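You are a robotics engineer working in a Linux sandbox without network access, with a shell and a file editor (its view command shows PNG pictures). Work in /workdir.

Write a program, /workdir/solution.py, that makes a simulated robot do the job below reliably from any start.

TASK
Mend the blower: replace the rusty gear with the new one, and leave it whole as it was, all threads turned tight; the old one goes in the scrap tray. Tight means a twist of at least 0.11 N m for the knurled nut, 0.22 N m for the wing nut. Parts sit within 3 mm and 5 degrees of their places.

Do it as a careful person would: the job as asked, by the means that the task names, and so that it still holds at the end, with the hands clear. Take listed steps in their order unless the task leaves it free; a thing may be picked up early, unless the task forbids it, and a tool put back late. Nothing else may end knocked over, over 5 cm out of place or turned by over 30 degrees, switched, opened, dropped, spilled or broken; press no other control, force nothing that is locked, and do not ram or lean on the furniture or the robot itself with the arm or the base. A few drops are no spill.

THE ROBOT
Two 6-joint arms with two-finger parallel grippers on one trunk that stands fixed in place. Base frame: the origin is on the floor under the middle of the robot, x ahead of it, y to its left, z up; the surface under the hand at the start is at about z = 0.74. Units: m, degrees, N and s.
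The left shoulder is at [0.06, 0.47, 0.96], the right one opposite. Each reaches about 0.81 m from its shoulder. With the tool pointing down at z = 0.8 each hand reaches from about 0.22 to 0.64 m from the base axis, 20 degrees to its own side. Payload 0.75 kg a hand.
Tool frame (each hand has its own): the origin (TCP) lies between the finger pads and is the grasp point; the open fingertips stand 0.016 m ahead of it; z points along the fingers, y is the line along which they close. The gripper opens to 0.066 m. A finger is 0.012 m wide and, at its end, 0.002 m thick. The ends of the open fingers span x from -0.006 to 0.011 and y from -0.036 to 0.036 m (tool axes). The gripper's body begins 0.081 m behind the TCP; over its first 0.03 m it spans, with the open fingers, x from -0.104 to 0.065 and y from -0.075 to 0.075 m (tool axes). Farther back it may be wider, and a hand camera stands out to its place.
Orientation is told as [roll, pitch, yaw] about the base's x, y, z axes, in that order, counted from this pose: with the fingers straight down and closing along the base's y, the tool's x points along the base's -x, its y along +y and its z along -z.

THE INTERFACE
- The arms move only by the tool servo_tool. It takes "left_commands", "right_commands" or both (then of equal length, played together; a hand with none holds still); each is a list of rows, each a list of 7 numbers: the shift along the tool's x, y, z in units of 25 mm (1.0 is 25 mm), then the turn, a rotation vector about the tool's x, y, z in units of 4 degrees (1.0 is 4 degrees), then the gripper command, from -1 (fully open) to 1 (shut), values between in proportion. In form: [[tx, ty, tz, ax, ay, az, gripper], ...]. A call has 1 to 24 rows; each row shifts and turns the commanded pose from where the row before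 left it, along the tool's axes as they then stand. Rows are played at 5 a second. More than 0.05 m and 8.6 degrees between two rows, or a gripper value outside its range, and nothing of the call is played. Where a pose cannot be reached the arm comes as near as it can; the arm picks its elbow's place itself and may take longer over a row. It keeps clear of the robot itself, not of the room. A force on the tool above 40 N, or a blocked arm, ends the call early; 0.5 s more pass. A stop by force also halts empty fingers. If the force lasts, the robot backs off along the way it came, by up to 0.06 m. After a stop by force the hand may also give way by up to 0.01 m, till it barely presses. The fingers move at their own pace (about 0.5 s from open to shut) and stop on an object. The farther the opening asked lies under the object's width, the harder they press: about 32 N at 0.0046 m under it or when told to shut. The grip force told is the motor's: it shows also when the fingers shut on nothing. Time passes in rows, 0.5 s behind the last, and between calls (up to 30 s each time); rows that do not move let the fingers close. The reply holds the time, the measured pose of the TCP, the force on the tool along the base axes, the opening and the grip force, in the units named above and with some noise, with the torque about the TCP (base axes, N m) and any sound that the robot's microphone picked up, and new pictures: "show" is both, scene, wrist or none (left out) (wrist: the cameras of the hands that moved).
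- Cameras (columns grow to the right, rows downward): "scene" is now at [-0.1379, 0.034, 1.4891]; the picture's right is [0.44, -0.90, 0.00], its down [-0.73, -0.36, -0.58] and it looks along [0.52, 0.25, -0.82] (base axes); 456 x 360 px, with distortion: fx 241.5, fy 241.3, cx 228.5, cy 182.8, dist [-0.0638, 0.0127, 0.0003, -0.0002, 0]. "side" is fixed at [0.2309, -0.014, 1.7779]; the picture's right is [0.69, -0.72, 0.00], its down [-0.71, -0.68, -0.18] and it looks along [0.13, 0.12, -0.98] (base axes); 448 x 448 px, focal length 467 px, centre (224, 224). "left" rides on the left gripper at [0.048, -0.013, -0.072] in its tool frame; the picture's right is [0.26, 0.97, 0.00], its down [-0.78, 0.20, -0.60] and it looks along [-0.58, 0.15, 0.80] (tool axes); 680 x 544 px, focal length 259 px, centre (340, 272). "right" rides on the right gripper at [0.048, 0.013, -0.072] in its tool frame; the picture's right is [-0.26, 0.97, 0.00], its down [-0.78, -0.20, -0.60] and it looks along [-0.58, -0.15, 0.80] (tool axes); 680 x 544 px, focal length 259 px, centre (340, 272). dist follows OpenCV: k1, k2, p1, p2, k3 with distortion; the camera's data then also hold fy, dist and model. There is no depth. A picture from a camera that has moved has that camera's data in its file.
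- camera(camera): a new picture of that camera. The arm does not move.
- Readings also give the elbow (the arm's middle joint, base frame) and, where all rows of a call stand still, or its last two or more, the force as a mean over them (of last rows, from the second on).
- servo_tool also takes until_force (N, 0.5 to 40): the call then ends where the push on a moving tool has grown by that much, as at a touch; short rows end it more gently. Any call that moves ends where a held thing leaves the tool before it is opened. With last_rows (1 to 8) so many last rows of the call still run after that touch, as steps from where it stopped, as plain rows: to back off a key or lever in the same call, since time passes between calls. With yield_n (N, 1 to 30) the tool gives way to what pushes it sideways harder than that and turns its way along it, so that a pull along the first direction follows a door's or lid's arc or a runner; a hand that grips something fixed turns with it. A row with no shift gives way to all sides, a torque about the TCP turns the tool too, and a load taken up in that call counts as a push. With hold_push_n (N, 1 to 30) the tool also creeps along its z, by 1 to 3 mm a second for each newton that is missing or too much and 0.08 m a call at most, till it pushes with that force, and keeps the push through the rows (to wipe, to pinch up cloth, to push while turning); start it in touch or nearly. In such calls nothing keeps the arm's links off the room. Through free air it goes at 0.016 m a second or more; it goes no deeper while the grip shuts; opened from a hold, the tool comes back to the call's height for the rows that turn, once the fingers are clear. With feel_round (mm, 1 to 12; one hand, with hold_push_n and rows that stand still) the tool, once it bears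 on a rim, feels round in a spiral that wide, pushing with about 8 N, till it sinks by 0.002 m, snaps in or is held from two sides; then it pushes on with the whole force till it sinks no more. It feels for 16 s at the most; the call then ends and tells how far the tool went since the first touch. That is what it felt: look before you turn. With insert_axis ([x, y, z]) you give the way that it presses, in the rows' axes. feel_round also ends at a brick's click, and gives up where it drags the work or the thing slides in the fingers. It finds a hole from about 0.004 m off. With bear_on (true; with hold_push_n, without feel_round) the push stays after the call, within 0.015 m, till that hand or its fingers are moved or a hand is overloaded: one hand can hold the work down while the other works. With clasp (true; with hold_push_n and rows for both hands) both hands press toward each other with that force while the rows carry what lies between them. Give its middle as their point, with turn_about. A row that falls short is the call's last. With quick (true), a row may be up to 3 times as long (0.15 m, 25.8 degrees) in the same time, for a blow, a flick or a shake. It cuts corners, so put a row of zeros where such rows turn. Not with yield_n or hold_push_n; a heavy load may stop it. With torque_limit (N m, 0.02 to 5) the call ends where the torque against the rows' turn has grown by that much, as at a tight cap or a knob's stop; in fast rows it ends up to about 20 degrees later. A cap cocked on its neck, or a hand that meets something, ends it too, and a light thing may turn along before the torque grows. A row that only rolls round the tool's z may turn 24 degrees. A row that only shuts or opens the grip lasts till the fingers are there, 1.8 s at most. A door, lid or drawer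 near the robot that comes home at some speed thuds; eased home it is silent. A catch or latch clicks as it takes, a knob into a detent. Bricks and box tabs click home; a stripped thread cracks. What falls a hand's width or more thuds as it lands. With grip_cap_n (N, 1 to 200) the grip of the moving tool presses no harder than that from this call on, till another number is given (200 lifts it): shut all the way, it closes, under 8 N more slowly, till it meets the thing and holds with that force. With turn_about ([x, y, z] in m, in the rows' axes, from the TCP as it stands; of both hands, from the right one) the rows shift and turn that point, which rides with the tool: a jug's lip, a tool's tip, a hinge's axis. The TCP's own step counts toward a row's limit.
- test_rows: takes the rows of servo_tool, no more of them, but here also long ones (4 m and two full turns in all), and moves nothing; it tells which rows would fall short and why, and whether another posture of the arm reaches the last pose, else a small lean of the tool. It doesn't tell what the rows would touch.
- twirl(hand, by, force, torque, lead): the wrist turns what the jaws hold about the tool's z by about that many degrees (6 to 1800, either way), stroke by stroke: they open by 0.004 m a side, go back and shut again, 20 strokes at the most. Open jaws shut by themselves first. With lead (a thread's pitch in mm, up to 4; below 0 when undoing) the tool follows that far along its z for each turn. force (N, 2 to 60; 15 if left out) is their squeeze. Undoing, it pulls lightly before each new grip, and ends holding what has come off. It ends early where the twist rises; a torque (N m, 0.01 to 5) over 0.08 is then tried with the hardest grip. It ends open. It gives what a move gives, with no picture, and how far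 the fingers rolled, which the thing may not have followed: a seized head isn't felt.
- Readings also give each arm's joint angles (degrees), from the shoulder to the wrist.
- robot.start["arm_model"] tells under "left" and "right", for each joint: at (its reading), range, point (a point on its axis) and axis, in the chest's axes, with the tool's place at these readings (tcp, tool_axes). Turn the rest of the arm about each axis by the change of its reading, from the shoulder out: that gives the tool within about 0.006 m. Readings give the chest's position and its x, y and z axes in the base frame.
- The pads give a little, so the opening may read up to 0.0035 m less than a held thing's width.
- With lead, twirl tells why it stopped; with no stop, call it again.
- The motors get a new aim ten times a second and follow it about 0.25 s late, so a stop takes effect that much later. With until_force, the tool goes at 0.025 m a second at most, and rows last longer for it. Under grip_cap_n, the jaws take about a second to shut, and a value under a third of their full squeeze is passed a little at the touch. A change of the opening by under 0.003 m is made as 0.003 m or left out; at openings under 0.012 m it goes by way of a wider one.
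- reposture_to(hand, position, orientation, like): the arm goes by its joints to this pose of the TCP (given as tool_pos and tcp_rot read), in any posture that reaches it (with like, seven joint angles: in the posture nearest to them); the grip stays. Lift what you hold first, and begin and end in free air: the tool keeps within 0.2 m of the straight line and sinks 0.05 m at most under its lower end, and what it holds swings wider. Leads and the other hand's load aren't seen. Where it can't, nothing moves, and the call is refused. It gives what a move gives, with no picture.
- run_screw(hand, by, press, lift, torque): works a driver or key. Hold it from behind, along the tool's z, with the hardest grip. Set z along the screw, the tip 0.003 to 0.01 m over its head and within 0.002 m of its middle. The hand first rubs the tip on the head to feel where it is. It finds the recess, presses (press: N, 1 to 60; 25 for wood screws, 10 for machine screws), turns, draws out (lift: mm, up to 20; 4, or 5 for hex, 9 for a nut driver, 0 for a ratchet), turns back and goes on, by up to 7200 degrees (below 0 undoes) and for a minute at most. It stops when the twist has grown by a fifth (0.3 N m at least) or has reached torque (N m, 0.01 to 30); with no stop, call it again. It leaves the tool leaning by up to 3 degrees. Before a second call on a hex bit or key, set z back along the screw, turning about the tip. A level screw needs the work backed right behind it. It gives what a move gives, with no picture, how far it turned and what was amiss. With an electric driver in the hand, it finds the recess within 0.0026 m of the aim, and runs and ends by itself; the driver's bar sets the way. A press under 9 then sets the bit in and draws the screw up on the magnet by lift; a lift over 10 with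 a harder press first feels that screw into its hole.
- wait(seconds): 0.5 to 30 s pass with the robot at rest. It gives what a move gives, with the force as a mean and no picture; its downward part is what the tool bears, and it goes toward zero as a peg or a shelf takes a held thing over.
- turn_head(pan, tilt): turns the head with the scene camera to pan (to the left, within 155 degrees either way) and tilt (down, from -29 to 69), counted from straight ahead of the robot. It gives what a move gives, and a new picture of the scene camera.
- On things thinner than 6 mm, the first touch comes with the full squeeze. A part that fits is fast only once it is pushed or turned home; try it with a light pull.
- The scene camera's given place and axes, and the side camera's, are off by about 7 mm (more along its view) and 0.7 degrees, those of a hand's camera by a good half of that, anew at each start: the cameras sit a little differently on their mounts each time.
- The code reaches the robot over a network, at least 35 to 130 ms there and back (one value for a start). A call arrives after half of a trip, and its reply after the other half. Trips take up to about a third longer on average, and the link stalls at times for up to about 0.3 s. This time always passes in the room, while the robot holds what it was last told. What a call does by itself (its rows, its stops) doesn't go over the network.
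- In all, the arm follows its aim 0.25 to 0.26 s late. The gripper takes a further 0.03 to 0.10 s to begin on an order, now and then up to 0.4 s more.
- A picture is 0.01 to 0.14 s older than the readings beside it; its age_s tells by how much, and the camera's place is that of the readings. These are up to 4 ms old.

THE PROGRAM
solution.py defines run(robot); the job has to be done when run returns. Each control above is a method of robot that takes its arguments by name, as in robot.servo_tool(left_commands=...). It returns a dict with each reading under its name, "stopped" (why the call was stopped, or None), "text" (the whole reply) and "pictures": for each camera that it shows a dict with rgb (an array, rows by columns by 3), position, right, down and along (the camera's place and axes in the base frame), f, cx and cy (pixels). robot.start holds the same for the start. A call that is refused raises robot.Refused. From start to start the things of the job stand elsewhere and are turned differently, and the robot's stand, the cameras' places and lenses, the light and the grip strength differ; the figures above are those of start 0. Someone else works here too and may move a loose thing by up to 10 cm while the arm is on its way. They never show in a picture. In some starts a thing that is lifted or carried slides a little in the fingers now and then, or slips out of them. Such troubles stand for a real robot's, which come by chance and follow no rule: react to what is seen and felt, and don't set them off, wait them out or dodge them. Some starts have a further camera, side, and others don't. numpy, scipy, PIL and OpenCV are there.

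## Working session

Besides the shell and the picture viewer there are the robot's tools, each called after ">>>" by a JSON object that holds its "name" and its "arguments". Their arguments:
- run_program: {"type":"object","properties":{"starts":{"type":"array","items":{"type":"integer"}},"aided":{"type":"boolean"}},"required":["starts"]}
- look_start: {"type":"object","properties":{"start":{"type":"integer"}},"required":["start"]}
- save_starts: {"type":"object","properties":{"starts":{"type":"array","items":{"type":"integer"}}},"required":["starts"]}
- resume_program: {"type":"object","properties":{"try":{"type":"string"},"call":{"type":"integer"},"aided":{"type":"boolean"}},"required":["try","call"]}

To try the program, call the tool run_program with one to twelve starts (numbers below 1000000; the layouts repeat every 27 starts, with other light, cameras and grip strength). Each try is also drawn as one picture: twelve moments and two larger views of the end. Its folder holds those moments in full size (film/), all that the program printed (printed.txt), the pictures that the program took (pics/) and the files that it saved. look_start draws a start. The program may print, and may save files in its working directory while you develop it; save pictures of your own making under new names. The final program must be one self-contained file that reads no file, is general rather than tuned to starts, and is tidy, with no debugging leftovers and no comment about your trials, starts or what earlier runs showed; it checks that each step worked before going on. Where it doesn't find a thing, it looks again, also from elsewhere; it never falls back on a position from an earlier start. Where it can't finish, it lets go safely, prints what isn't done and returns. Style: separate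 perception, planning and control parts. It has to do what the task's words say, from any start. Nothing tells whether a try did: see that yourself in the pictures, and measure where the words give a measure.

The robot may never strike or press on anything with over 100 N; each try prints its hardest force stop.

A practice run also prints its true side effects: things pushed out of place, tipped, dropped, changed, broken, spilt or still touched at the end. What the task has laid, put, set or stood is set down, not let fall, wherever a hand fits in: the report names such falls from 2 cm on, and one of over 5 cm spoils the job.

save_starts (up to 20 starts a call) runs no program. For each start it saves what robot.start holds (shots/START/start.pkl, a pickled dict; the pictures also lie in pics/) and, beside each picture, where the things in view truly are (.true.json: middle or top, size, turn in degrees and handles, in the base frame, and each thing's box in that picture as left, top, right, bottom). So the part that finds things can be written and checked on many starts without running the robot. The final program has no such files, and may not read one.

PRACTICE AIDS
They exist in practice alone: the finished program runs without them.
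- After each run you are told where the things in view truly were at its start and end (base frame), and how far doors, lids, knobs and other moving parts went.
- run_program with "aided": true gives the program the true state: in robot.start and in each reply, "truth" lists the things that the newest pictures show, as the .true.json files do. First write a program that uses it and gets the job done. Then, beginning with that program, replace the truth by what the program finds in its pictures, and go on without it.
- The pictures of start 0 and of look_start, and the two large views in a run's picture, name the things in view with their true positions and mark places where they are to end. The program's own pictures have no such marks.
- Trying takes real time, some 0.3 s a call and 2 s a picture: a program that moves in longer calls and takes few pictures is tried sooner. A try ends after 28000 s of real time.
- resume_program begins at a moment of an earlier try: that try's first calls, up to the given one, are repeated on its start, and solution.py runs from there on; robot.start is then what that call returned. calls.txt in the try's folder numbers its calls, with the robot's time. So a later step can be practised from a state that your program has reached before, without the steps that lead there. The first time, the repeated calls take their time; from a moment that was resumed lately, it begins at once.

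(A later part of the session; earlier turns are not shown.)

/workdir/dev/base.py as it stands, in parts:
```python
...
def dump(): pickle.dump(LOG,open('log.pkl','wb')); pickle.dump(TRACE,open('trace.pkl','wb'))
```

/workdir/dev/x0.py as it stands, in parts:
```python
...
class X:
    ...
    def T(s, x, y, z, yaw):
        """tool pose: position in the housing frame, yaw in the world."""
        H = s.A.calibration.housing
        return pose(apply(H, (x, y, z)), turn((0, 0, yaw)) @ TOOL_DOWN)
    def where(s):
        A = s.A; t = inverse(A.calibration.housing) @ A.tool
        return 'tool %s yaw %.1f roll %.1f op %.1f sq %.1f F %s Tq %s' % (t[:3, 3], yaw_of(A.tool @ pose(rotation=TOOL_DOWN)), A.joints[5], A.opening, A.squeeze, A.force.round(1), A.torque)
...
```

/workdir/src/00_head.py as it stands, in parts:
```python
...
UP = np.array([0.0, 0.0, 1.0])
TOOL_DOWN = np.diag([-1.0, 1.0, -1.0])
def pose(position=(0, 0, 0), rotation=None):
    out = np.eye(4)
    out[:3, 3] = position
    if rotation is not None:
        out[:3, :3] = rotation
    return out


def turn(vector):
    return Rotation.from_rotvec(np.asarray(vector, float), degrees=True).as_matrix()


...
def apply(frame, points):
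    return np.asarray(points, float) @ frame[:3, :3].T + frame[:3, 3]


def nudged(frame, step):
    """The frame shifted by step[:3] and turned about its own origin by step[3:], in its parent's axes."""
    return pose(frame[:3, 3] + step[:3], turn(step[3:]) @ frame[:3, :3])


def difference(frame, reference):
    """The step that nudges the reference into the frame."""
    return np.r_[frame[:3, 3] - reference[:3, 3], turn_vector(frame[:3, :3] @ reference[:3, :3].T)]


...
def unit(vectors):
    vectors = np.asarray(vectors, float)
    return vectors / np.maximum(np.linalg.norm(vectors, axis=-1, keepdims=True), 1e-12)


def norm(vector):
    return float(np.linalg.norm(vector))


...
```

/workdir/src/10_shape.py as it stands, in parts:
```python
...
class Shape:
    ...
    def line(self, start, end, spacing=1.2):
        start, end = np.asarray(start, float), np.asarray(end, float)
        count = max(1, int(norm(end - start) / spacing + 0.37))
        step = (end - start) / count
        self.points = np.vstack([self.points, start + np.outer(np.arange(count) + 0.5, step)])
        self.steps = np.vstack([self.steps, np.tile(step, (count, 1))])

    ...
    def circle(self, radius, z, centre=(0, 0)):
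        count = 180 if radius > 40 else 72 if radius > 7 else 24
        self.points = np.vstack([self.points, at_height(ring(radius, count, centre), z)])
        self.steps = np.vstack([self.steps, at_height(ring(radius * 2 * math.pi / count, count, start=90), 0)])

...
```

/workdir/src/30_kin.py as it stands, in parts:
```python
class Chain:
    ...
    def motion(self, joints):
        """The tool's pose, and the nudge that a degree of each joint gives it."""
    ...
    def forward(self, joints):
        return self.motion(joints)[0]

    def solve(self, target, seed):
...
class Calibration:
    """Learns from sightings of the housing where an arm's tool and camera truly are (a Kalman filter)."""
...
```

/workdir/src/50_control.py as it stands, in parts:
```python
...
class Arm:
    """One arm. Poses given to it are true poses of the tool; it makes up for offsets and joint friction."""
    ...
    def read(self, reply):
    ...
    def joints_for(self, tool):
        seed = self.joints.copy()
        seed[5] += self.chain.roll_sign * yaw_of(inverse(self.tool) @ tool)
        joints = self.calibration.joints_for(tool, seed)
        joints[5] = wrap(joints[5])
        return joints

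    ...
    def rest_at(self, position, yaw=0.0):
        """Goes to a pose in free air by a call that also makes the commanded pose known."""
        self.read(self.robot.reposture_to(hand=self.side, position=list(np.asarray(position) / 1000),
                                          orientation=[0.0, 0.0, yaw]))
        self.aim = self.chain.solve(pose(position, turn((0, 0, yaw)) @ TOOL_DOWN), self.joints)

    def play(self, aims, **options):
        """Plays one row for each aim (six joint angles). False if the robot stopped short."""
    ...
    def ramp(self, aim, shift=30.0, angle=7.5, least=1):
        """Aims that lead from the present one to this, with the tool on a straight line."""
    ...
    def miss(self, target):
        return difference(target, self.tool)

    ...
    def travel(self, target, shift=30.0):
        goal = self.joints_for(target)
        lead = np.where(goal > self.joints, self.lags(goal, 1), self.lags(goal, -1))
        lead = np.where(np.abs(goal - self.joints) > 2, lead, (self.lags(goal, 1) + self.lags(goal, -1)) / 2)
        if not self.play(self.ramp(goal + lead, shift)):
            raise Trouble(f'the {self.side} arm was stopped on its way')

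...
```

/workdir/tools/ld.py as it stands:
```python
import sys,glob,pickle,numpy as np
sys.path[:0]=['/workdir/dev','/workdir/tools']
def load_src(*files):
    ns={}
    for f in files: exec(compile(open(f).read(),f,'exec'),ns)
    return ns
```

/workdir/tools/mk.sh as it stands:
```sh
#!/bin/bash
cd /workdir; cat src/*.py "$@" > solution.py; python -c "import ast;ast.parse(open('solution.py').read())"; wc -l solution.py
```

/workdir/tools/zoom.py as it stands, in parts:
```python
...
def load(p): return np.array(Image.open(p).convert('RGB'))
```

```bash
cd /workdir && tail -1 runs/016_start4/calls.txt; cut -c1-200 runs/016_start4/printed.txt | head -70
```

```text
545 604.6 s servo_tool
tool [ 65.45   1.2  162.8 ] yaw 4.9 roll 56.3 op 66.1 sq 0.1 F [-7.8  9.8 -0.1] Tq [-0.15 -0.03 -0.04]
  view 0  sup 0.89 len 1135 [ 0.35  0.76  0.32 -0.1   0.05  0.  ]
  view 1  sup 0.89 len 725 [ 1.31  0.   -0.26 -0.01  0.14 -0.05]
  view 2  sup 0.86 len 676 [ 0.45 -0.03 -0.01 -0.02  0.06 -0.08]
tool [-85.67  -0.14 114.81] yaw -85.4 roll -43.7 op 16.4 sq 33.3 F [-3.   3.2  2.6] Tq [-0.23 -0.16  0.05] [([0.396, 0.159, 0.846], -86.0, 0, [0.834, 0.858])]
   [ 0.21  0.24 -0.08] -40.70548260542416
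   [ 0.1   0.11 -0.11] -36.35106027146315
   [ 0.01 -0.01 -0.11] -32.50284759196782
  view 3  sup 0.93 len 767 [-1.8   0.14 -0.34  0.14  0.31 -0.44]
0 tool [-86.73  -0.09 115.26] yaw 93.2 roll 135.4 op 16.4 sq 33.4 F [-1.7  3.   9. ] Tq [-0.24 -0.01 -0.01] [([0.396, 0.159, 0.847], 93.0, 0, [0.835, 0.859])]
1 tool [-85.09  -0.29 113.88] yaw 93.4 roll 135.8 op 17.1 sq 33.6 F [-6.8  4.4  1. ] Tq [-0.16 -0.08 -0.04] [([0.396, 0.159, 0.847], -87.0, 0, [0.835, 0.859])]
2 tool [-86.43  -0.12 115.16] yaw 93.9 roll 136.1 op 16.8 sq 32.9 F [ 0.8 -0.9  8.6] Tq [-0.13 -0.01 -0.08] [([0.396, 0.159, 0.848], 94.0, 0, [0.836, 0.86])]
  view 6  sup 0.94 len 784 [-0.03  0.13 -0.19  0.07  0.06 -0.02]
3 tool [-86.07   0.02 115.34] yaw 93.8 roll 135.9 op 17.1 sq 33.2 F [-1.   0.8  7.5] Tq [-0.12 -0.11 -0.04] [([0.396, 0.159, 0.848], -86.0, 0, [0.836, 0.86])]
4 tool [-86.76   0.5  119.25] yaw 94.0 roll 136.2 op 15.7 sq 33.4 F [-10.5   8.8   8.7] Tq [ 0.03  0.09 -0.06] [([0.396, 0.159, 0.849], 94.0, 0, [0.837, 0.861])]
5 tool [-84.96  -0.29 118.01] yaw 94.0 roll 136.2 op 16.4 sq 33.3 F [ 5.7 -6.4 -1.4] Tq [0.13 0.18 0.  ] [([0.396, 0.159, 0.85], -85.0, 0, [0.838, 0.862])]
   pull 0.1 [ 6.9 -4.6 -4.3]
  view 9  sup 0.94 len 772 [ 0.31 -0.23 -0.05  0.07 -0.11  0.11]
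6 tool [-85.73   0.   117.21] yaw 93.9 roll 136.1 op 17.1 sq 33.3 F [ 2.7 -4.2 -1.1] Tq [-0.11 -0.11 -0.07] [([0.396, 0.159, 0.85], 95.0, 0, [0.838, 0.862])]
   pull 0.1 [ 1.7 -1.  -6.1]
7 tool [-86.65   0.26 117.71] yaw 93.7 roll 135.8 op 17.1 sq 33.5 F [-6.2  5.6  3.9] Tq [-0.18 -0.09 -0.11] [([0.396, 0.159, 0.851], -85.0, 0, [0.839, 0.863])]
   pull -0.2 [ -0.3   1.4 -11.7]
8 tool [-86.27   0.4  119.31] yaw 94.1 roll 136.3 op 16.4 sq 33.0 F [ 0.8 -0.9 -0.4] Tq [ 0.07  0.05 -0.09] [([0.396, 0.159, 0.852], 95.0, 0, [0.84, 0.864])]
   pull 0.1 [ 1.3 -0.5 -8.8]
  view 12  sup 0.94 len 753 [-0.15 -0.04  0.2   0.02 -0.11  0.07]
9 tool [-87.4    0.13 121.33] yaw 94.2 roll 136.5 op 16.1 sq 33.3 F [ 2.8 -0.5  2.1] Tq [-0.1  -0.07 -0.13] [([0.396, 0.159, 0.852], -83.0, 0, [0.84, 0.864])]
   pull 2.8 [ -3.5   4.7 -12.6]
10 tool [-87.46   0.48 121.17] yaw 93.8 roll 135.9 op 16.4 sq 33.0 F [ 0.3  0.3 -0.2] Tq [-0.03 -0.07 -0.11] [([0.396, 0.159, 0.853], 99.0, 0, [0.841, 0.865])]
   pull 3.2 [ -4.7   4.1 -12.6]
11 tool [-88.36   1.05 122.68] yaw 94.1 roll 135.9 op 16.1 sq 32.2 F [-6.3  8.  11.9] Tq [-0.12  0.01 -0.16] [([0.396, 0.158, 0.853], -75.0, 0, [0.841, 0.865])]
   pull 7.4 [ 0.1  0.2 -6.6]
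  view 15 held sup 0.95 len 807 [ 0.49  0.17 -0.25  0.04 -0.13  0.2 ]
  view 16 held sup 0.96 len 788 [ 0.04  0.14 -0.02  0.02 -0.03  0.07]
[([0.401, 0.155, 0.87], -73.0, 1, [0.858, 0.883])]
SAVED h0 t 564.4
parked wing0 z err -4.0 [-2.1  1.4  2.8]
[([0.412, 0.312, 0.752], 152.0, 0, [0.74, 0.764]), ([0.407, 0.003, 0.846], -86.0, 0, [0.834, 0.858])]
Traceback (most recent call last):
  File "solution.py", line 967, in run
    A.travel(x.T(sx, 0, 200, hy)); x.look(); A.grip(32)
    ~~~~~~~~^^^^^^^^^^^^^^^^^^^^^
  File "solution.py", line 857, in travel
    raise Trouble(f'the {self.side} arm was stopped on its way')
<run_path>.Trouble: the left arm was stopped on its way
```

```bash
cd /workdir && cat > dev/x3.py <<'EOF'

import pickle
def run(robot):
    D = []
    A = Arm(robot, 'left'); A.calibration = Calibration(A.chain, np.eye(4), np.eye(4)); A.rest_at((350, 450, 1050))
    def go(aim, tag, n=1):
        A.play(A.ramp(aim) + [aim] * n); r = A.reply
        D.append(dict(tag=tag, aim=A.aim.copy(), q=A.joints.copy(), raw=np.array(r['left_joint angles']), F=A.force, Tq=A.torque, mean=r.get('left_mean force'), t=r['time_s']))
    for rad in (420, 560):
        az = np.radians(10); T = pose((60 + rad * np.cos(az), 470 + rad * np.sin(az), 900), TOOL_DOWN)
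        A.travel(T); 
        def cart(step, n, tag):
            for k in range(n): go(A.chain.solve(nudged(A.chain.forward(A.aim), np.array(step, float)), A.aim), (rad, tag), 0)
        cart((0, 0, -1.5, 0, 0, 0), 30, 'down'); cart((0, 0, 1.5, 0, 0, 0), 35, 'up'); cart((0, 0, -1.5, 0, 0, 0), 25, 'down2')
        for j, d, n in ((2, .08, 20), (2, -.08, 22), (4, .08, 14), (4, -.08, 16), (0, .04, 14), (0, -.04, 16)):
            for k in range(n): go(A.aim + np.eye(6)[j] * d, (rad, 'j%d%s' % (j, '+' if d > 0 else '-')), 0)
    pickle.dump((D, robot.start['arm_model'], robot.start['chest position']), open('D.pkl', 'wb'))
EOF
tools/mk.sh dev/x3.py
```

```text
878 solution.py
```

>>> {"name": "run_program", "arguments": {"starts": [4], "aided": true}}

```text
start 4: the program ran to its end; ended at 302 s after 387 calls; force stops 0; side effects: none; picture: runs/017_start4/film.png
truly, at the start (base frame, m): blower housing middle [0.404, 0.052, 0.81], turned -86.0 degrees; new gear middle [0.505, 0.27, 0.757], turned -135.0 degrees; crank wheel middle [0.399, 0.112, 0.836], turned -86.0 degrees; gear bridge middle [0.402, 0.08, 0.83], turned -86.0 degrees; crank middle [0.361, 0.11, 0.886], turned -176.0 degrees; knurled nut middle [0.399, 0.112, 0.879], turned -86.0 degrees; wing nut middle [0.396, 0.158, 0.846], turned -86.0 degrees; wing nut middle [0.407, 0.003, 0.846], turned -86.0 degrees; rusty gear middle [0.402, 0.072, 0.808], turned -86.0 degrees; tray top [0.409, -0.175, 0.744], turned -80.0 degrees; scrap tray middle [0.409, -0.175, 0.754], turned -80.0 degrees
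truly, at the end (base frame, m): blower housing middle [0.404, 0.052, 0.81], turned -86.0 degrees; new gear middle [0.505, 0.27, 0.757], turned -135.0 degrees; crank wheel middle [0.399, 0.112, 0.836], turned -86.0 degrees; gear bridge middle [0.402, 0.08, 0.83], turned -86.0 degrees; crank middle [0.361, 0.11, 0.886], turned -176.0 degrees; knurled nut middle [0.399, 0.112, 0.879], turned -86.0 degrees; wing nut middle [0.396, 0.158, 0.846], turned -86.0 degrees; wing nut middle [0.407, 0.003, 0.846], turned -86.0 degrees; rusty gear middle [0.402, 0.072, 0.808], turned -86.0 degrees; tray top [0.409, -0.175, 0.744], turned -80.0 degrees; scrap tray middle [0.409, -0.175, 0.754], turned -80.0 degrees; blower leaflet middle [0.673, 0.203, 0.873], turned -95.0 degrees
```

```bash
cd /workdir && python -c "import matplotlib; print(matplotlib.__version__)"; cat > tools/plot.py <<'EOF'
import numpy as np,cv2
def plot(panels,path,W=1700,H=170):
    ims=[]
    for title,series,marks in panels:
        im=np.full((H,W,3),255,np.uint8); lo=min(np.nanmin(s) for s in series); hi=max(np.nanmax(s) for s in series); hi+=1e-6
        n=len(series[0]); X=lambda i:int(50+i*(W-60)/n); Y=lambda v:int(H-8-(v-lo)/(hi-lo)*(H-24))
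        st=10**np.floor(np.log10((hi-lo)/2)); st*=(2 if (hi-lo)/st>10 else 1)
        for v in np.arange(np.ceil(lo/st)*st,hi,st): cv2.line(im,(45,Y(v)),(W,Y(v)),(225,225,225),1); cv2.putText(im,'%.2g'%(round(v,6)),(2,Y(v)+4),0,.35,(0,0,0),1)
        for i,t in marks: cv2.line(im,(X(i),0),(X(i),H),(200,200,200),1); cv2.putText(im,t,(X(i)+2,22),0,.35,(0,120,0),1)
        for s,c in zip(series,[(200,0,0),(0,0,220),(0,150,0),(0,0,0)]):
            for i,v in enumerate(s):
                cv2.circle(im,(X(i),Y(v)),2,c,-1)
                if i: cv2.line(im,(X(i-1),Y(s[i-1])),(X(i),Y(v)),c,1)
        cv2.putText(im,title,(50,10),0,.4,(0,0,0),1); ims.append(im)
    cv2.imwrite(path,np.vstack(ims))
EOF
cat > /tmp/a.py <<'EOF'
import sys,pickle,glob; sys.path.insert(0,'/workdir/tools')
from ld import *; from plot import plot
ns=load_src(*sorted(glob.glob('/workdir/src/*.py')))
D,m,c=pickle.load(open('/workdir/runs/017_start4/D.pkl','rb')); ch=ns['Chain']({'arm_model':m,'chest position':c},'left')
L=np.array([d['aim']-d['q'] for d in D]); tau=[]
for d in D:
    J=ch.motion(d['q'])[1]; J=np.vstack([J[:3]/1000*180/np.pi,J[3:]]); tau.append(-J.T@np.r_[d['F'],d['Tq']])
tau=np.array(tau); marks=[(i,str(d['tag'][1])) for i,d in enumerate(D) if i==0 or D[i-1]['tag']!=d['tag']]
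P=[]
for j in (0,1,2,3,4):
    k=np.polyfit(tau[:192,j],L[:192,j],1); k2=np.polyfit(tau[192:,j],L[192:,j],1); print(j,k,k2)
    P.append(('lead %d'%j,[L[:,j],np.r_[np.polyval(k,tau[:192,j]),np.polyval(k2,tau[192:,j])]],marks))
Q=np.array([d['q'] for d in D]); dq=np.clip(np.diff(Q,axis=0,prepend=Q[:1]),-.6,.6); da=np.clip(np.diff(Q+L,axis=0,prepend=(Q+L)[:1]),-.6,.6)
for j in (1,2,4): P.append(('dq %d'%j,[dq[:,j],da[:,j]],marks))
plot(P,'/workdir/out/a.png',1900,190)
EOF
python /tmp/a.py
```

```text
0 [ 0.08691353 -0.01418401] [0.03771293 0.01307374]
1 [ 0.42727883 -0.91601193] [ 0.17852022 -1.32599731]
2 [ 0.12661048 -0.18593517] [-0.00351207  0.1186005 ]
3 [-0.24677802  0.00328202] [-0.0101881 -0.0220103]
4 [ 0.07524879 -0.00385585] [ 0.08317456 -0.17068672]Traceback (most recent call last):
  File "<string>", line 1, in <module>
    import matplotlib; print(matplotlib.__version__)
    ^^^^^^^^^^^^^^^^^
ModuleNotFoundError: No module named 'matplotlib'
```

View /workdir/out/a.png

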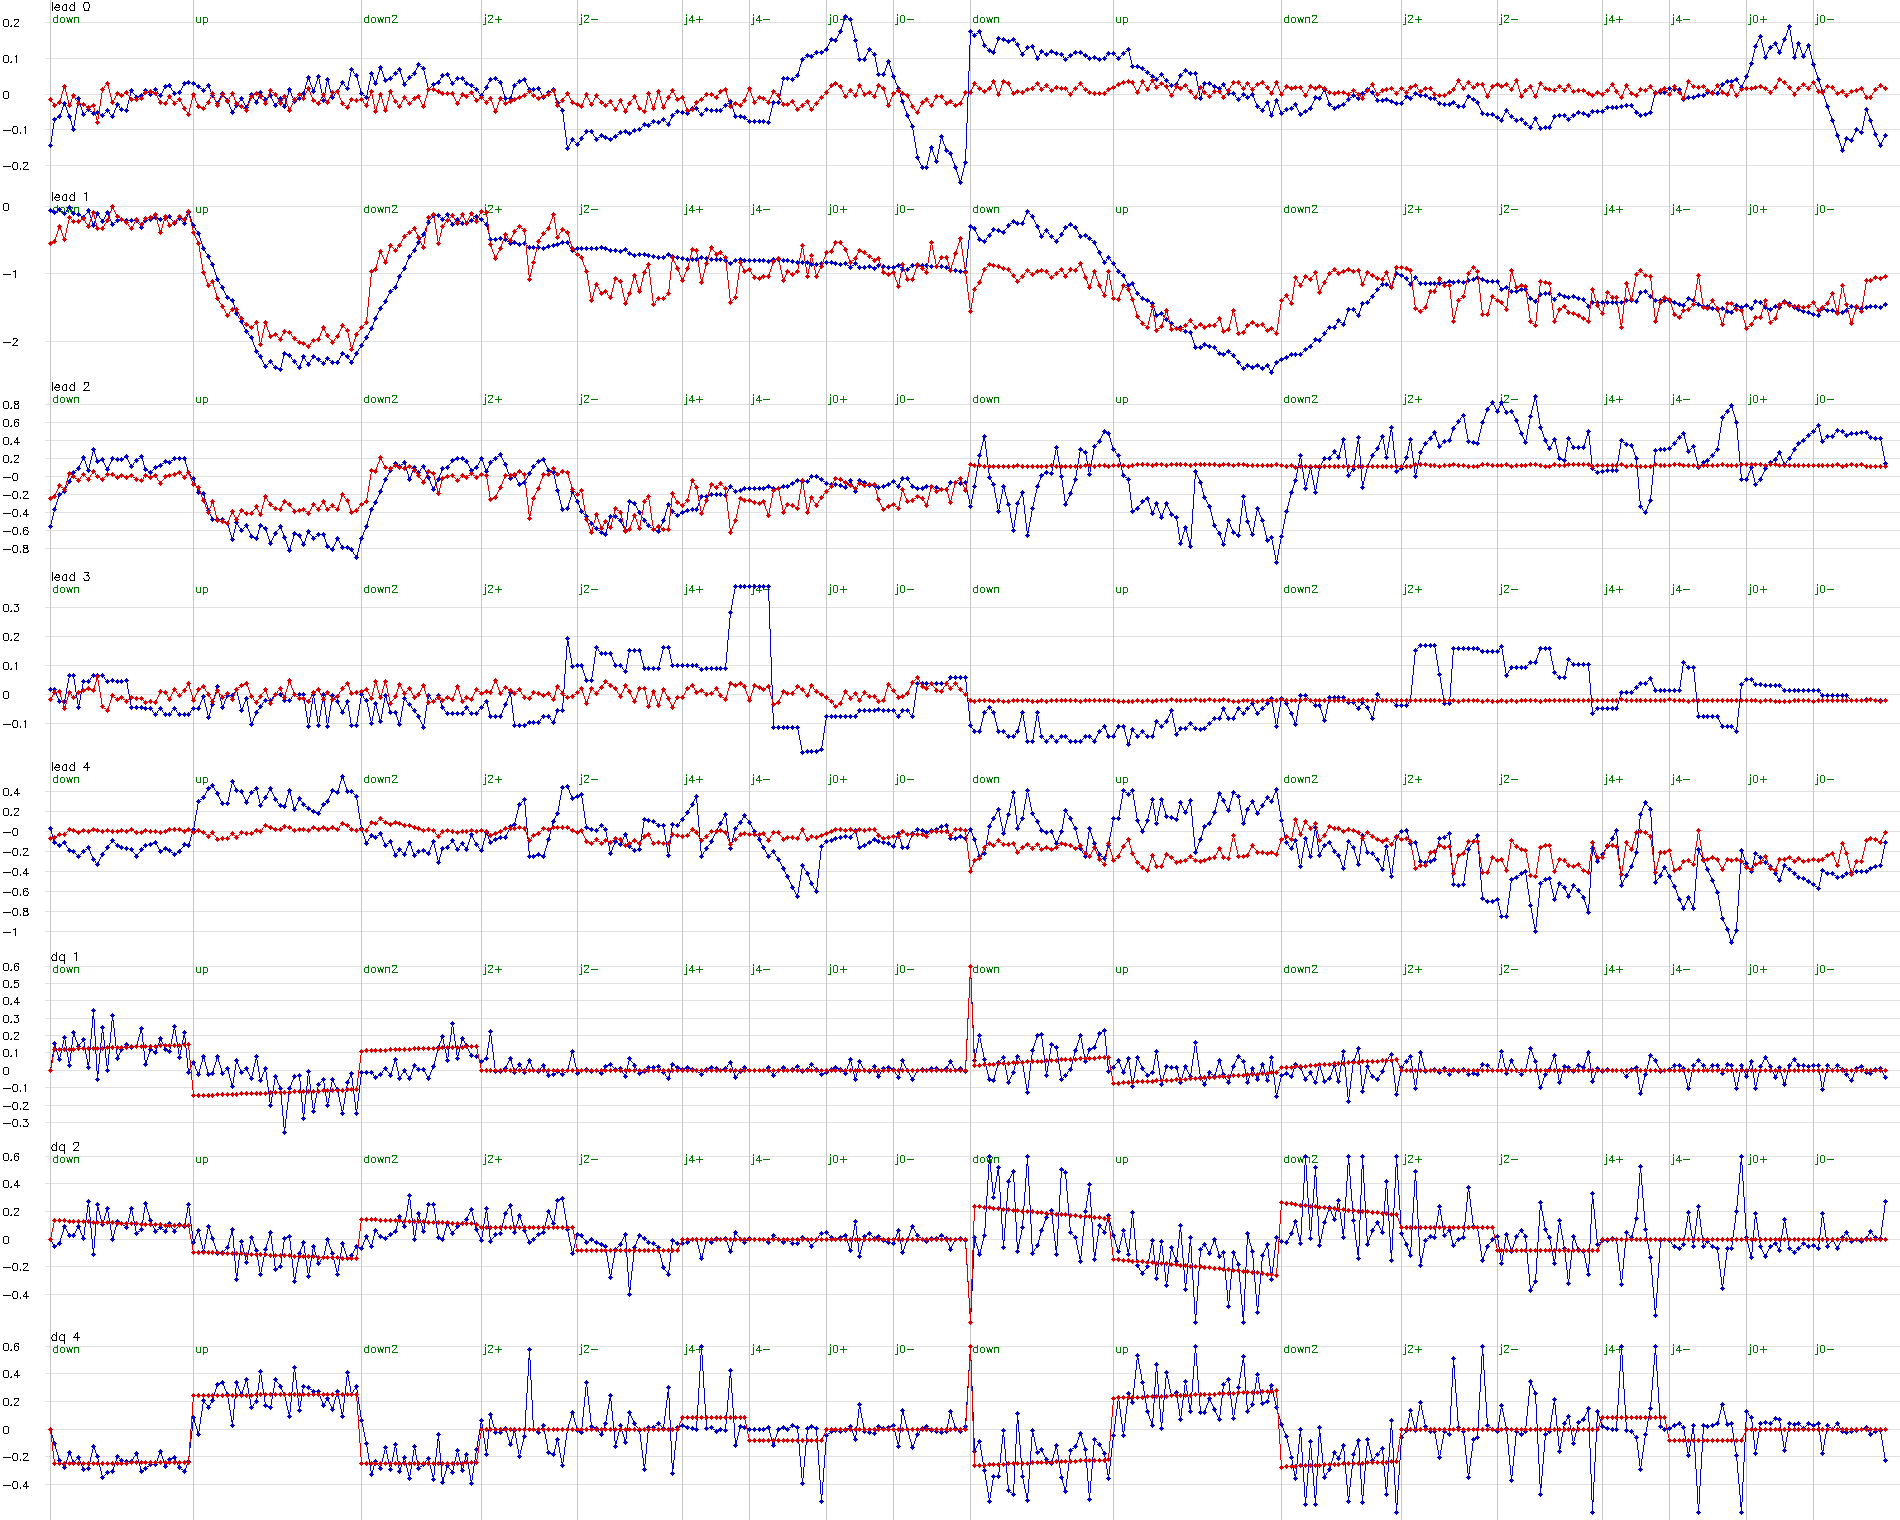

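```bash
cd /workdir && cat > /tmp/a.py <<'EOF'
import sys,pickle,glob; sys.path.insert(0,'/workdir/tools')
from ld import *; from plot import plot
ns=load_src(*sorted(glob.glob('/workdir/src/*.py')))
D,m,c=pickle.load(open('/workdir/runs/017_start4/D.pkl','rb')); ch=ns['Chain']({'arm_model':m,'chest position':c},'left')
marks=[(i,str(d['tag'][1])) for i,d in enumerate(D) if i==0 or D[i-1]['tag']!=d['tag']]
R=ns['turn']((0,0,10)); E=np.array([np.kron(np.eye(2),R.T)@ns['difference'](ch.forward(d['q']),ch.forward(d['aim'])) for d in D])
F=np.array([R.T@d['F'] for d in D])
P=[(n,[E[:,j]],marks) for j,n in enumerate(['radial','tang','z','rot r','rot t'])]+[('Fr',[F[:,0]],marks),('Fz',[F[:,2]],marks)]
plot(P,'/workdir/out/a.png',1900,200)
print(np.array([d['raw'] for d in D[192:222]]))
EOF
python /tmp/a.py
```

```text
[[-10.2  47.3   0.   46.2   0.1  86.4 -10.4]
 [-10.2  47.4   0.   46.2   0.1  86.2 -10.4]
 [-10.2  47.5   0.   46.2   0.1  86.  -10.4]
 [-10.2  47.5   0.   46.4   0.1  85.6 -10.4]
 [-10.2  47.5   0.   47.    0.1  85.2 -10.4]
 [-10.2  47.5   0.   47.1   0.1  84.9 -10.4]
 [-10.2  47.5   0.   47.7   0.1  84.5 -10.4]
 [-10.1  47.5   0.   47.8   0.1  84.4 -10.4]
 [-10.1  47.5   0.   48.1   0.1  84.  -10.4]
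 [-10.1  47.5   0.   48.5   0.1  83.6 -10.4]
 [-10.1  47.6   0.   48.6   0.1  83.6 -10.4]
 [-10.1  47.6   0.   48.6   0.1  83.3 -10.4]
 [-10.1  47.6   0.   49.1   0.1  82.9 -10.3]
 [-10.1  47.7   0.   49.1   0.1  82.8 -10.3]
 [-10.1  47.8   0.   49.2   0.1  82.6 -10.3]
 [-10.1  48.    0.   49.2   0.1  82.5 -10.3]
 [-10.1  48.1   0.   49.2   0.1  82.3 -10.3]
 [-10.1  48.2   0.   49.4   0.1  82.  -10.3]
 [-10.1  48.2   0.   49.5   0.1  81.8 -10.3]
 [-10.1  48.2   0.   49.9   0.1  81.5 -10.3]
 [-10.1  48.2   0.   50.3   0.1  81.1 -10.3]
 [-10.1  48.2   0.   50.4   0.1  81.  -10.3]
 [-10.1  48.3   0.   50.4   0.1  80.9 -10.3]
 [-10.1  48.4   0.   50.4   0.1  80.7 -10.3]
 [-10.1  48.6   0.   50.5   0.1  80.6 -10.3]
 [-10.1  48.7   0.   50.8   0.1  80.2 -10.3]
 [-10.1  48.8   0.   50.9   0.2  79.9 -10.3]
 [-10.1  49.    0.   50.9   0.2  79.9 -10.3]
 [-10.1  49.3   0.   50.9   0.2  79.7 -10.3]
 [-10.1  49.3   0.   51.    0.2  79.4 -10.3]]
```

View /workdir/out/a.png

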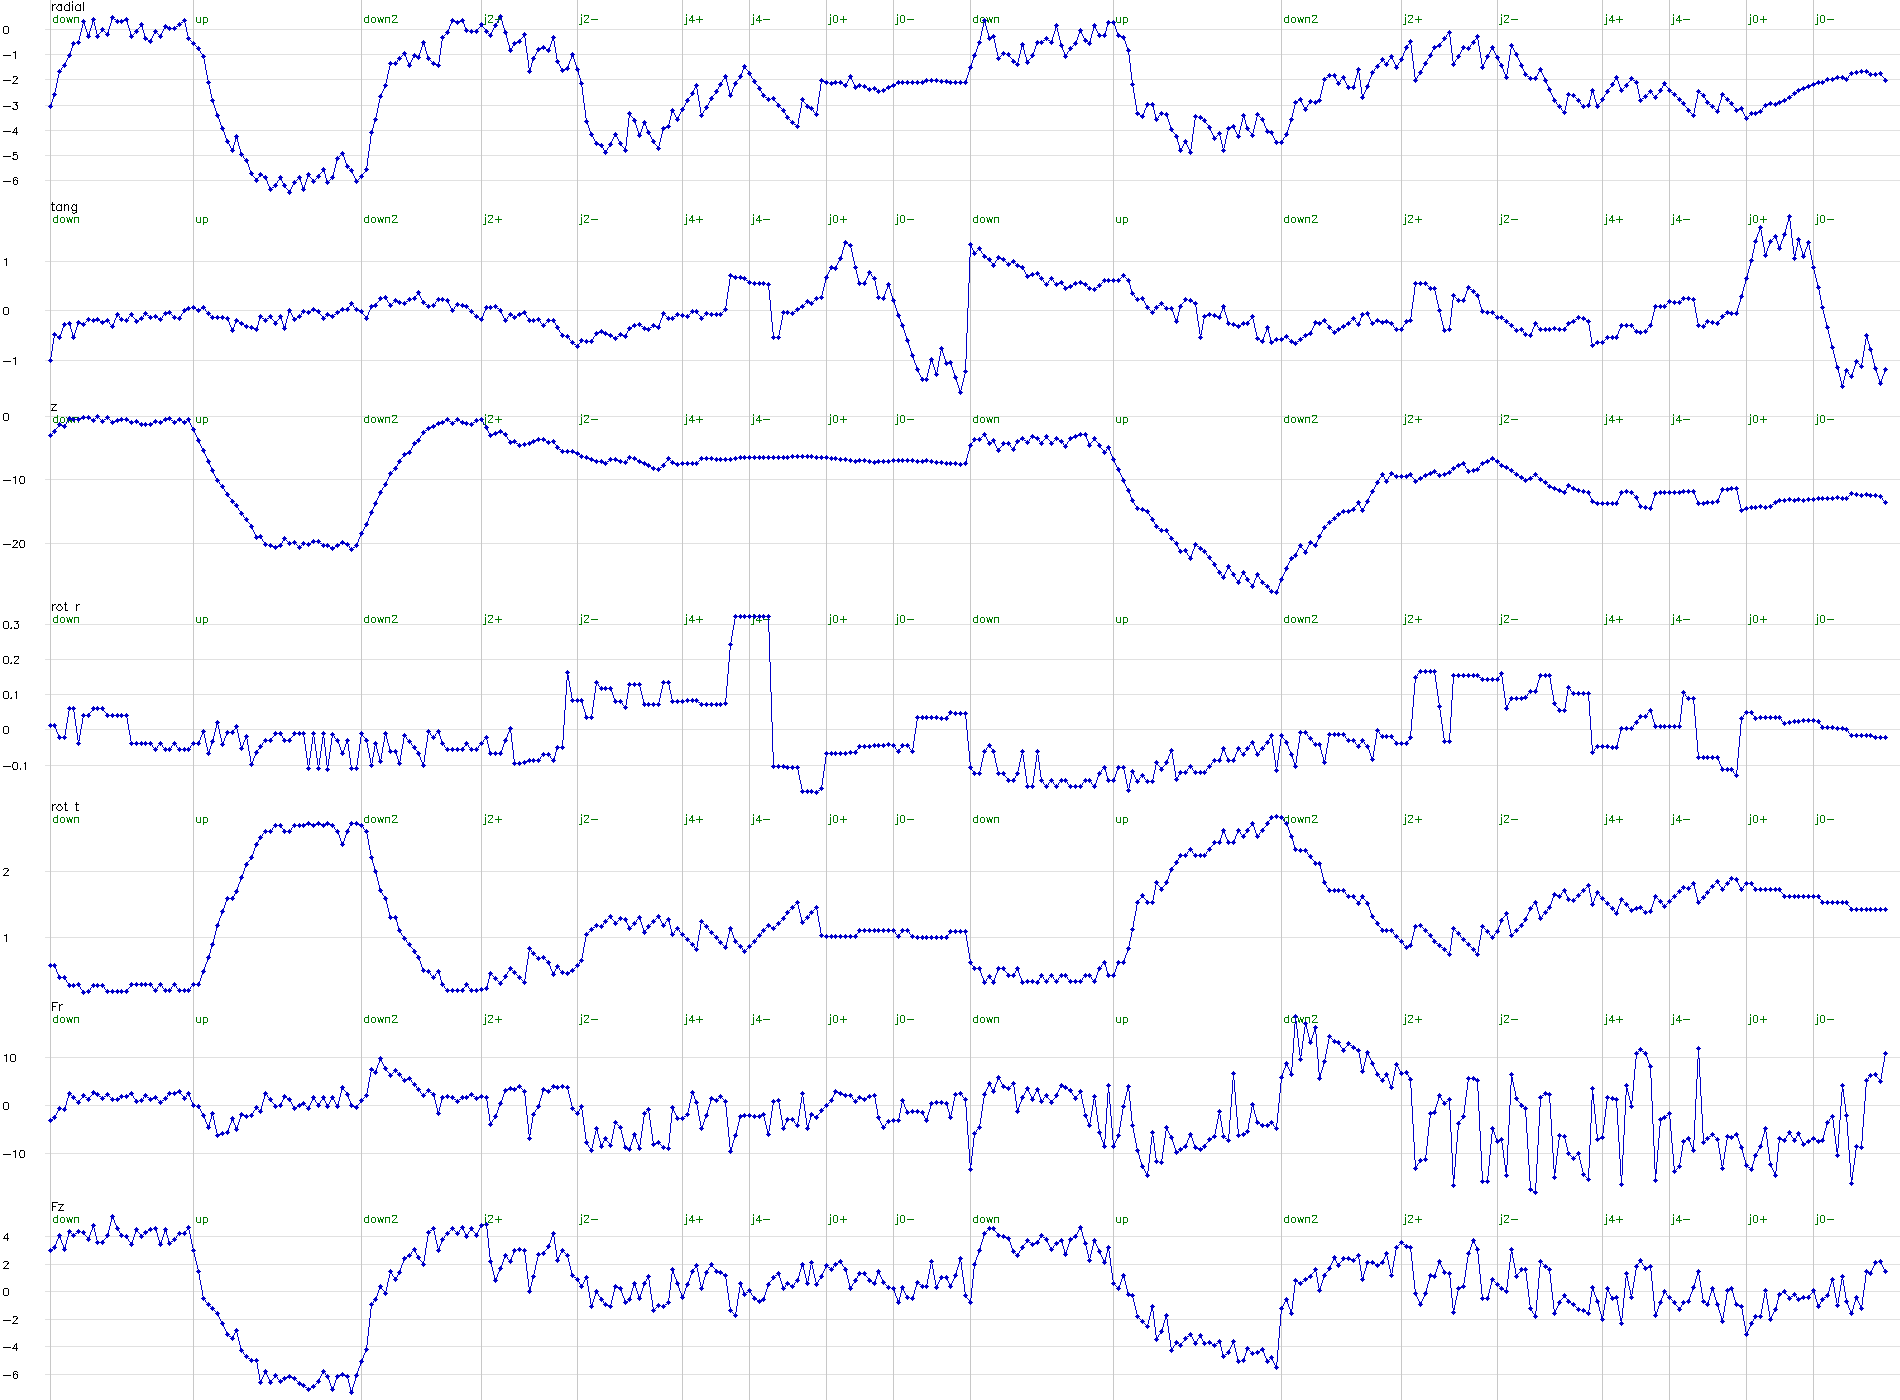

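```bash
cd /workdir && cat > dev/x3.py <<'EOF'

import pickle
np.set_printoptions(precision=2, suppress=True, linewidth=200)
def lags(A, q):
    reach = norm((apply(A.chain.forward(q), A.chain.wrist) - A.chain.shoulder)[:2]) / 1000
    return np.array([0.15, 0.35 - 1.2 * reach, 0.1, 0.2, 0.35, 0.15]), np.array([-0.17, -0.45 - 4.0 * reach, -0.75, -0.15, -0.2, -0.2])
def step(A, target, pol):
    frame, slopes = A.chain.motion(A.joints)
    error = difference(A.chain.forward(A.joints_for(target)), frame)
    out = unit(np.r_[(frame[:3, 3] - A.chain.shoulder)[:2], 0])
    radial = error[:3] @ out
    error[:3] -= radial * out * (1 - pol['g'])
    error[3:5] = 0; error[5] *= abs(error[5]) > 0.3
    wanted = A.chain.solve(nudged(frame, error), A.joints) - A.joints
    wanted[4] += pol['p'] * radial / (slopes[:3, 4] @ out)
    hi, lo = lags(A, A.joints); lead = A.aim - A.joints
    margin = np.array([pol['b'], 0.4, 0.35, 9, 9, 9])
    firm = np.abs(wanted) > (0.03, 0.25, 0.5, 9, 9, 9)
    lead = np.where(firm & (wanted > 0), np.maximum(lead, hi - margin), np.where(firm & (wanted < 0), np.minimum(lead, lo + margin), lead))
    aim = A.joints + lead + wanted
    A.play(A.ramp(aim, 8))
def arrive(A, T):
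    g = A.joints_for(T); hi, lo = lags(A, g)
    A.play(A.ramp(g + np.array([0, hi[1] - 0.1, 0.0, 0, -0.1, 0])))
def run(robot):
    A = Arm(robot, 'left'); A.calibration = Calibration(A.chain, np.eye(4), np.eye(4)); A.rest_at((350, 450, 1050))
    pols = [dict(g=1, p=0, b=0.06), dict(g=0.6, p=0, b=0.1), dict(g=0, p=0.7, b=0.06), dict(g=0.4, p=0.4, b=0.03)]
    R = {}
    for rad in (380, 480, 545, 585):
        for ip, pol in enumerate(pols):
            rng = np.random.default_rng(rad); E = []
            for trial in range(3):
                az = np.radians(rng.uniform(0, 20)); T = pose((60 + rad * np.cos(az), 470 + rad * np.sin(az), 840), turn((0, 0, rng.uniform(-40, 40))) @ TOOL_DOWN)
                A.travel(nudged(T, np.r_[0, 0, 60, 0, 0, 0])); arrive(A, nudged(T, np.r_[0, 0, 28, 0, 0, 0])); e = [A.miss(nudged(T, np.r_[0, 0, 28, 0, 0, 0]))]
                for h in (20, 14, 10, 7, 4.5, 2, -1, -4):
                    if h == 10: T = nudged(T, np.r_[rng.normal(0, 0.7, 2), 0, 0, 0, 0])
                    t = nudged(T, np.r_[0, 0, h, 0, 0, 0]); step(A, t, pol); e.append(A.miss(t))
                E.append(np.array(e) @ np.kron(np.eye(2), turn((0, 0, np.degrees(az)))))
            E = np.array(E); R[rad, ip] = E; rms = np.sqrt((E ** 2).mean(0))
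            print(rad, ip, 'r', rms[:, 0].round(1), 't', rms[:, 1].round(1), 'z', rms[:, 2].round(1), 'rot', rms[-2, 3:].round(1))
    pickle.dump(R, open('R.pkl', 'wb'))
EOF
tools/mk.sh dev/x3.py
```

```text
902 solution.py
```

>>> {"name": "run_program", "arguments": {"starts": [2], "aided": true}}

```text
start 2: the program ran to its end; ended at 451 s after 481 calls; force stops 0; side effects: none; picture: runs/018_start2/film.png
truly, at the start (base frame, m): blower housing middle [0.433, 0.096, 0.81], turned -91.0 degrees; new gear middle [0.287, 0.276, 0.757], turned -43.0 degrees; crank wheel middle [0.433, 0.156, 0.836], turned -91.0 degrees; gear bridge middle [0.433, 0.124, 0.83], turned -91.0 degrees; crank middle [0.395, 0.156, 0.886], turned 179.0 degrees; knurled nut middle [0.433, 0.156, 0.879], turned -91.0 degrees; wing nut middle [0.434, 0.202, 0.846], turned -91.0 degrees; wing nut middle [0.432, 0.046, 0.846], turned -91.0 degrees; rusty gear middle [0.433, 0.115, 0.808], turned -91.0 degrees; tray top [0.359, -0.24, 0.744], turned -87.0 degrees; scrap tray middle [0.359, -0.24, 0.754], turned -87.0 degrees
truly, at the end (base frame, m): blower housing middle [0.433, 0.096, 0.81], turned -91.0 degrees; new gear middle [0.287, 0.276, 0.757], turned -43.0 degrees; crank wheel middle [0.433, 0.156, 0.836], turned -91.0 degrees; gear bridge middle [0.433, 0.124, 0.83], turned -91.0 degrees; crank middle [0.395, 0.156, 0.886], turned 179.0 degrees; knurled nut middle [0.433, 0.156, 0.879], turned -91.0 degrees; wing nut middle [0.434, 0.202, 0.846], turned -91.0 degrees; wing nut middle [0.432, 0.046, 0.846], turned -91.0 degrees; rusty gear middle [0.433, 0.115, 0.808], turned -91.0 degrees; tray top [0.359, -0.24, 0.744], turned -87.0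 degrees; scrap tray middle [0.359, -0.24, 0.754], turned -87.0 degrees
380 0 r [1.4 0.4 0.8 0.6 0.7 1.4 1.4 1.2 0.9] t [1.4 0.6 0.4 0.6 0.4 0.1 0.4 0.4 0.6] z [2.1 1.6 0.4 0.3 1.2 0.7 0.2 0.7 0.6] rot [0.  0.5 0.3]
380 1 r [1.1 0.3 0.3 0.4 0.1 0.6 0.4 0.2 0.6] t [0.9 0.6 0.4 0.3 0.2 0.5 0.3 0.3 0.2] z [3.4 1.  1.2 0.5 0.8 0.5 0.4 0.2 0.3] rot [0.1 0.1 0.1]
380 2 r [1.5 1.  0.4 0.7 0.4 0.3 0.3 0.3 0.3] t [1.2 0.4 0.2 0.4 0.3 0.2 0.3 0.3 0.3] z [3.2 0.6 0.7 0.3 1.1 0.5 0.2 0.7 0.5] rot [0.  0.1 0.2]
380 3 r [1.2 0.6 1.2 1.1 0.7 0.9 0.6 0.2 0.6] t [1.  0.8 0.9 0.5 0.4 0.6 0.5 0.6 0.5] z [1.2 1.1 0.9 1.  0.6 0.5 0.9 0.8 0.5] rot [0.1 0.2 0.2]
480 0 r [1.7 1.2 1.1 1.7 0.6 0.9 1.7 0.7 0.8] t [1.4 1.  0.3 0.8 0.3 0.5 0.3 0.3 0.4] z [2.6 1.8 1.  1.6 0.7 1.3 1.7 0.4 0.8] rot [0.  0.2 0.1]
480 1 r [1.4 0.6 0.4 0.8 0.7 1.  0.7 0.5 0.4] t [1.1 0.6 0.5 0.9 0.7 0.8 0.5 0.1 0.5] z [2.7 1.2 0.6 0.4 0.5 1.  0.3 1.1 0.6] rot [0.1 0.2 0.1]
480 2 r [1.8 1.5 1.3 1.  0.5 0.1 0.8 0.1 0.5] t [0.3 0.3 1.1 1.2 0.4 0.7 0.3 0.8 0.4] z [3.4 2.5 1.7 0.5 1.1 0.7 1.2 0.9 0.2] rot [0.1 0.4 0.2]
480 3 r [1.4 0.7 0.9 1.1 0.1 0.3 0.3 0.3 0.4] t [0.8 0.5 0.5 0.7 0.5 0.5 0.2 0.6 0.6] z [1.5 1.4 0.6 1.6 0.6 0.4 0.2 0.6 1.1] rot [0.  0.1 0.1]
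545 0 r [2.2 2.1 1.4 3.  1.9 0.8 1.7 2.2 0.4] t [1.2 0.5 0.4 0.6 0.8 0.5 0.9 0.4 0.2] z [1.6 2.4 1.1 4.  1.8 1.3 2.  2.4 0.7] rot [0.  1.7 0.1]
545 1 r [1.9 2.4 1.9 1.5 0.6 0.9 0.9 1.1 1.4] t [0.7 0.4 0.5 0.5 0.5 0.3 0.2 0.3 0.4] z [2.7 3.5 1.9 0.9 0.6 0.9 2.2 1.4 1.4] rot [0.1 0.9 0.2]
545 2 r [1.7 2.1 1.  1.2 0.2 0.5 0.7 1.  0.5] t [1.3 0.2 0.7 0.6 0.5 0.7 0.5 0.2 0.5] z [2.6 3.5 2.1 2.  0.9 1.4 1.  1.3 1.2] rot [0.1 0.6 0.1]
545 3 r [1.5 1.3 0.7 0.6 0.9 0.7 0.7 1.  0.8] t [0.3 0.5 0.4 0.3 0.3 0.5 0.5 0.4 0.2] z [1.5 2.1 1.2 1.1 0.6 0.9 0.6 1.6 0.5] rot [0.  0.4 0.2]
585 0 r [ 2.1  1.1  0.5  5.7  1.3  1.2  4.2 27.  27.2] t [1.1 0.6 0.8 0.5 0.6 0.6 0.4 0.6 0.7] z [8.1 1.9 2.4 9.  2.5 0.9 7.1 3.7 3.9] rot [0.1 9.7 0.2]
585 1 r [2.1 1.9 2.9 2.4 2.5 3.  1.4 3.9 3.5] t [0.9 0.7 0.5 0.5 1.  1.2 0.3 0.7 0.3] z [1.9 2.1 3.8 2.8 3.7 2.9 0.8 5.2 2.4] rot [0.1 2.2 0.2]
585 2 r [2.5 5.7 4.1 4.2 2.4 2.  1.3 2.  1.9] t [0.9 0.6 0.9 0.5 0.8 0.8 0.7 0.5 1.1] z [5.7 9.2 3.4 3.7 1.9 1.6 3.  2.6 2.1] rot [0.1 0.6 0.2]
585 3 r [2.2 1.3 1.2 2.5 1.8 0.4 2.  1.1 2. ] t [1.7 0.4 0.7 0.9 0.8 0.7 0.7 0.7 1.4] z [5.6 2.8 2.7 5.6 0.8 0.7 5.  4.  3.1] rot [0.  0.9 0.2]
```

```bash
cd /workdir && python - <<'EOF'
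s=open('dev/x3.py').read()
s=s[:s.index('def step(')]+'''
def step(A, target, pol, log):
    frame, slopes = A.chain.motion(A.joints)
    error = difference(A.chain.forward(A.joints_for(target)), frame)
    out = unit(np.r_[(frame[:3, 3] - A.chain.shoulder)[:2], 0]); side = np.cross(UP, out)
    radial = error[:3] @ out; lean = error[3:] @ side
    nominal = np.linalg.solve(slopes, np.r_[error[:3] - radial * out, 0, 0, error[5] * (abs(error[5]) > 0.3)])
    wanted = nominal.copy()
    pitch = slopes[:3, 4] @ out
    # the radial shift of the wrist that would set the tool upright
    back = np.linalg.solve(slopes, np.r_[out, 0, 0, 0]); need = radial - lean / (slopes[3:, 4] @ side) * pitch
    lo_, hi_ = sorted((-nominal[1] / back[1], -nominal[2] / back[2]))
    shift = np.clip(pol['g'] * need, pol['c'] * lo_, pol['c'] * hi_) if error[2] < 0 else 0
    wanted += back * shift
    wanted[4] += pol['p'] * (radial - shift) / pitch
    if error[2] > 0: wanted[1:3] = 0; wanted[4] = pol['p'] * radial / pitch
    hi, lo = lags(A, A.joints); lead = A.aim - A.joints
    margin = np.array([pol['b'], 0.4, 0.35, 9, 9, 9])
    firm = np.abs(wanted) > (0.03, 0.25, 0.5, 9, 9, 9)
    lead = np.where(firm & (wanted > 0), np.maximum(lead, hi - margin), np.where(firm & (wanted < 0), np.minimum(lead, lo + margin), lead))
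    aim = A.joints + lead + wanted; q0 = A.joints
    A.play(A.ramp(aim, 8))
    log.append(np.r_[wanted[[0, 1, 2, 4]], (A.joints - q0)[[0, 1, 2, 4]], (A.aim - A.joints)[[0, 1, 2, 4]], A.miss(target) @ np.kron(np.eye(2), np.c_[out, side, UP])[:, [0, 1, 2, 4]], A.joints[1:3]])
def arrive(A, T):
    g = A.joints_for(T); hi, lo = lags(A, g)
    A.play(A.ramp(g + np.array([0, hi[1] - 0.1, 0.0, 0, -0.1, 0])))
def run(robot):
    A = Arm(robot, 'left'); A.calibration = Calibration(A.chain, np.eye(4), np.eye(4)); A.rest_at((350, 450, 1050))
    pols = [dict(g=0.5, c=0.7, p=0.7, b=0.08), dict(g=0.0, c=0.7, p=0.5, b=0.08)]
    R = {}; log = []
    for rad in (450, 545, 570, 590):
        for ip, pol in enumerate(pols):
            rng = np.random.default_rng(rad); E = []
            for trial in range(4):
                az = np.radians(rng.uniform(0, 20)); T = pose((60 + rad * np.cos(az), 470 + rad * np.sin(az), 850), turn((0, 0, rng.uniform(-40, 40))) @ TOOL_DOWN)
                A.travel(nudged(T, np.r_[0, 0, 50, 0, 0, 0])); arrive(A, nudged(T, np.r_[0, 0, 28, 0, 0, 0])); e = [A.miss(nudged(T, np.r_[0, 0, 28, 0, 0, 0]))]
                for h in (20, 14, 10, 7, 4.5, 2, -1, -4):
                    if h == 10: T = nudged(T, np.r_[rng.normal(0, 0.7, 2), 0, 0, 0, 0])
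                    t = nudged(T, np.r_[0, 0, h, 0, 0, 0]); step(A, t, pol, log); e.append(A.miss(t))
                E.append(np.array(e) @ np.kron(np.eye(2), turn((0, 0, np.degrees(az)))))
            E = np.array(E); R[rad, ip] = E; rms = np.sqrt((E ** 2).mean(0))
            print(rad, ip, 'r', rms[:, 0].round(1), 't', rms[:, 1].round(1), 'z', rms[:, 2].round(1), 'rot', rms[-2, 3:].round(1))
    pickle.dump((R, np.array(log)), open('R.pkl', 'wb'))
'''
open('dev/x3.py','w').write(s)
EOF
tools/mk.sh dev/x3.py
```

```text
910 solution.py
```

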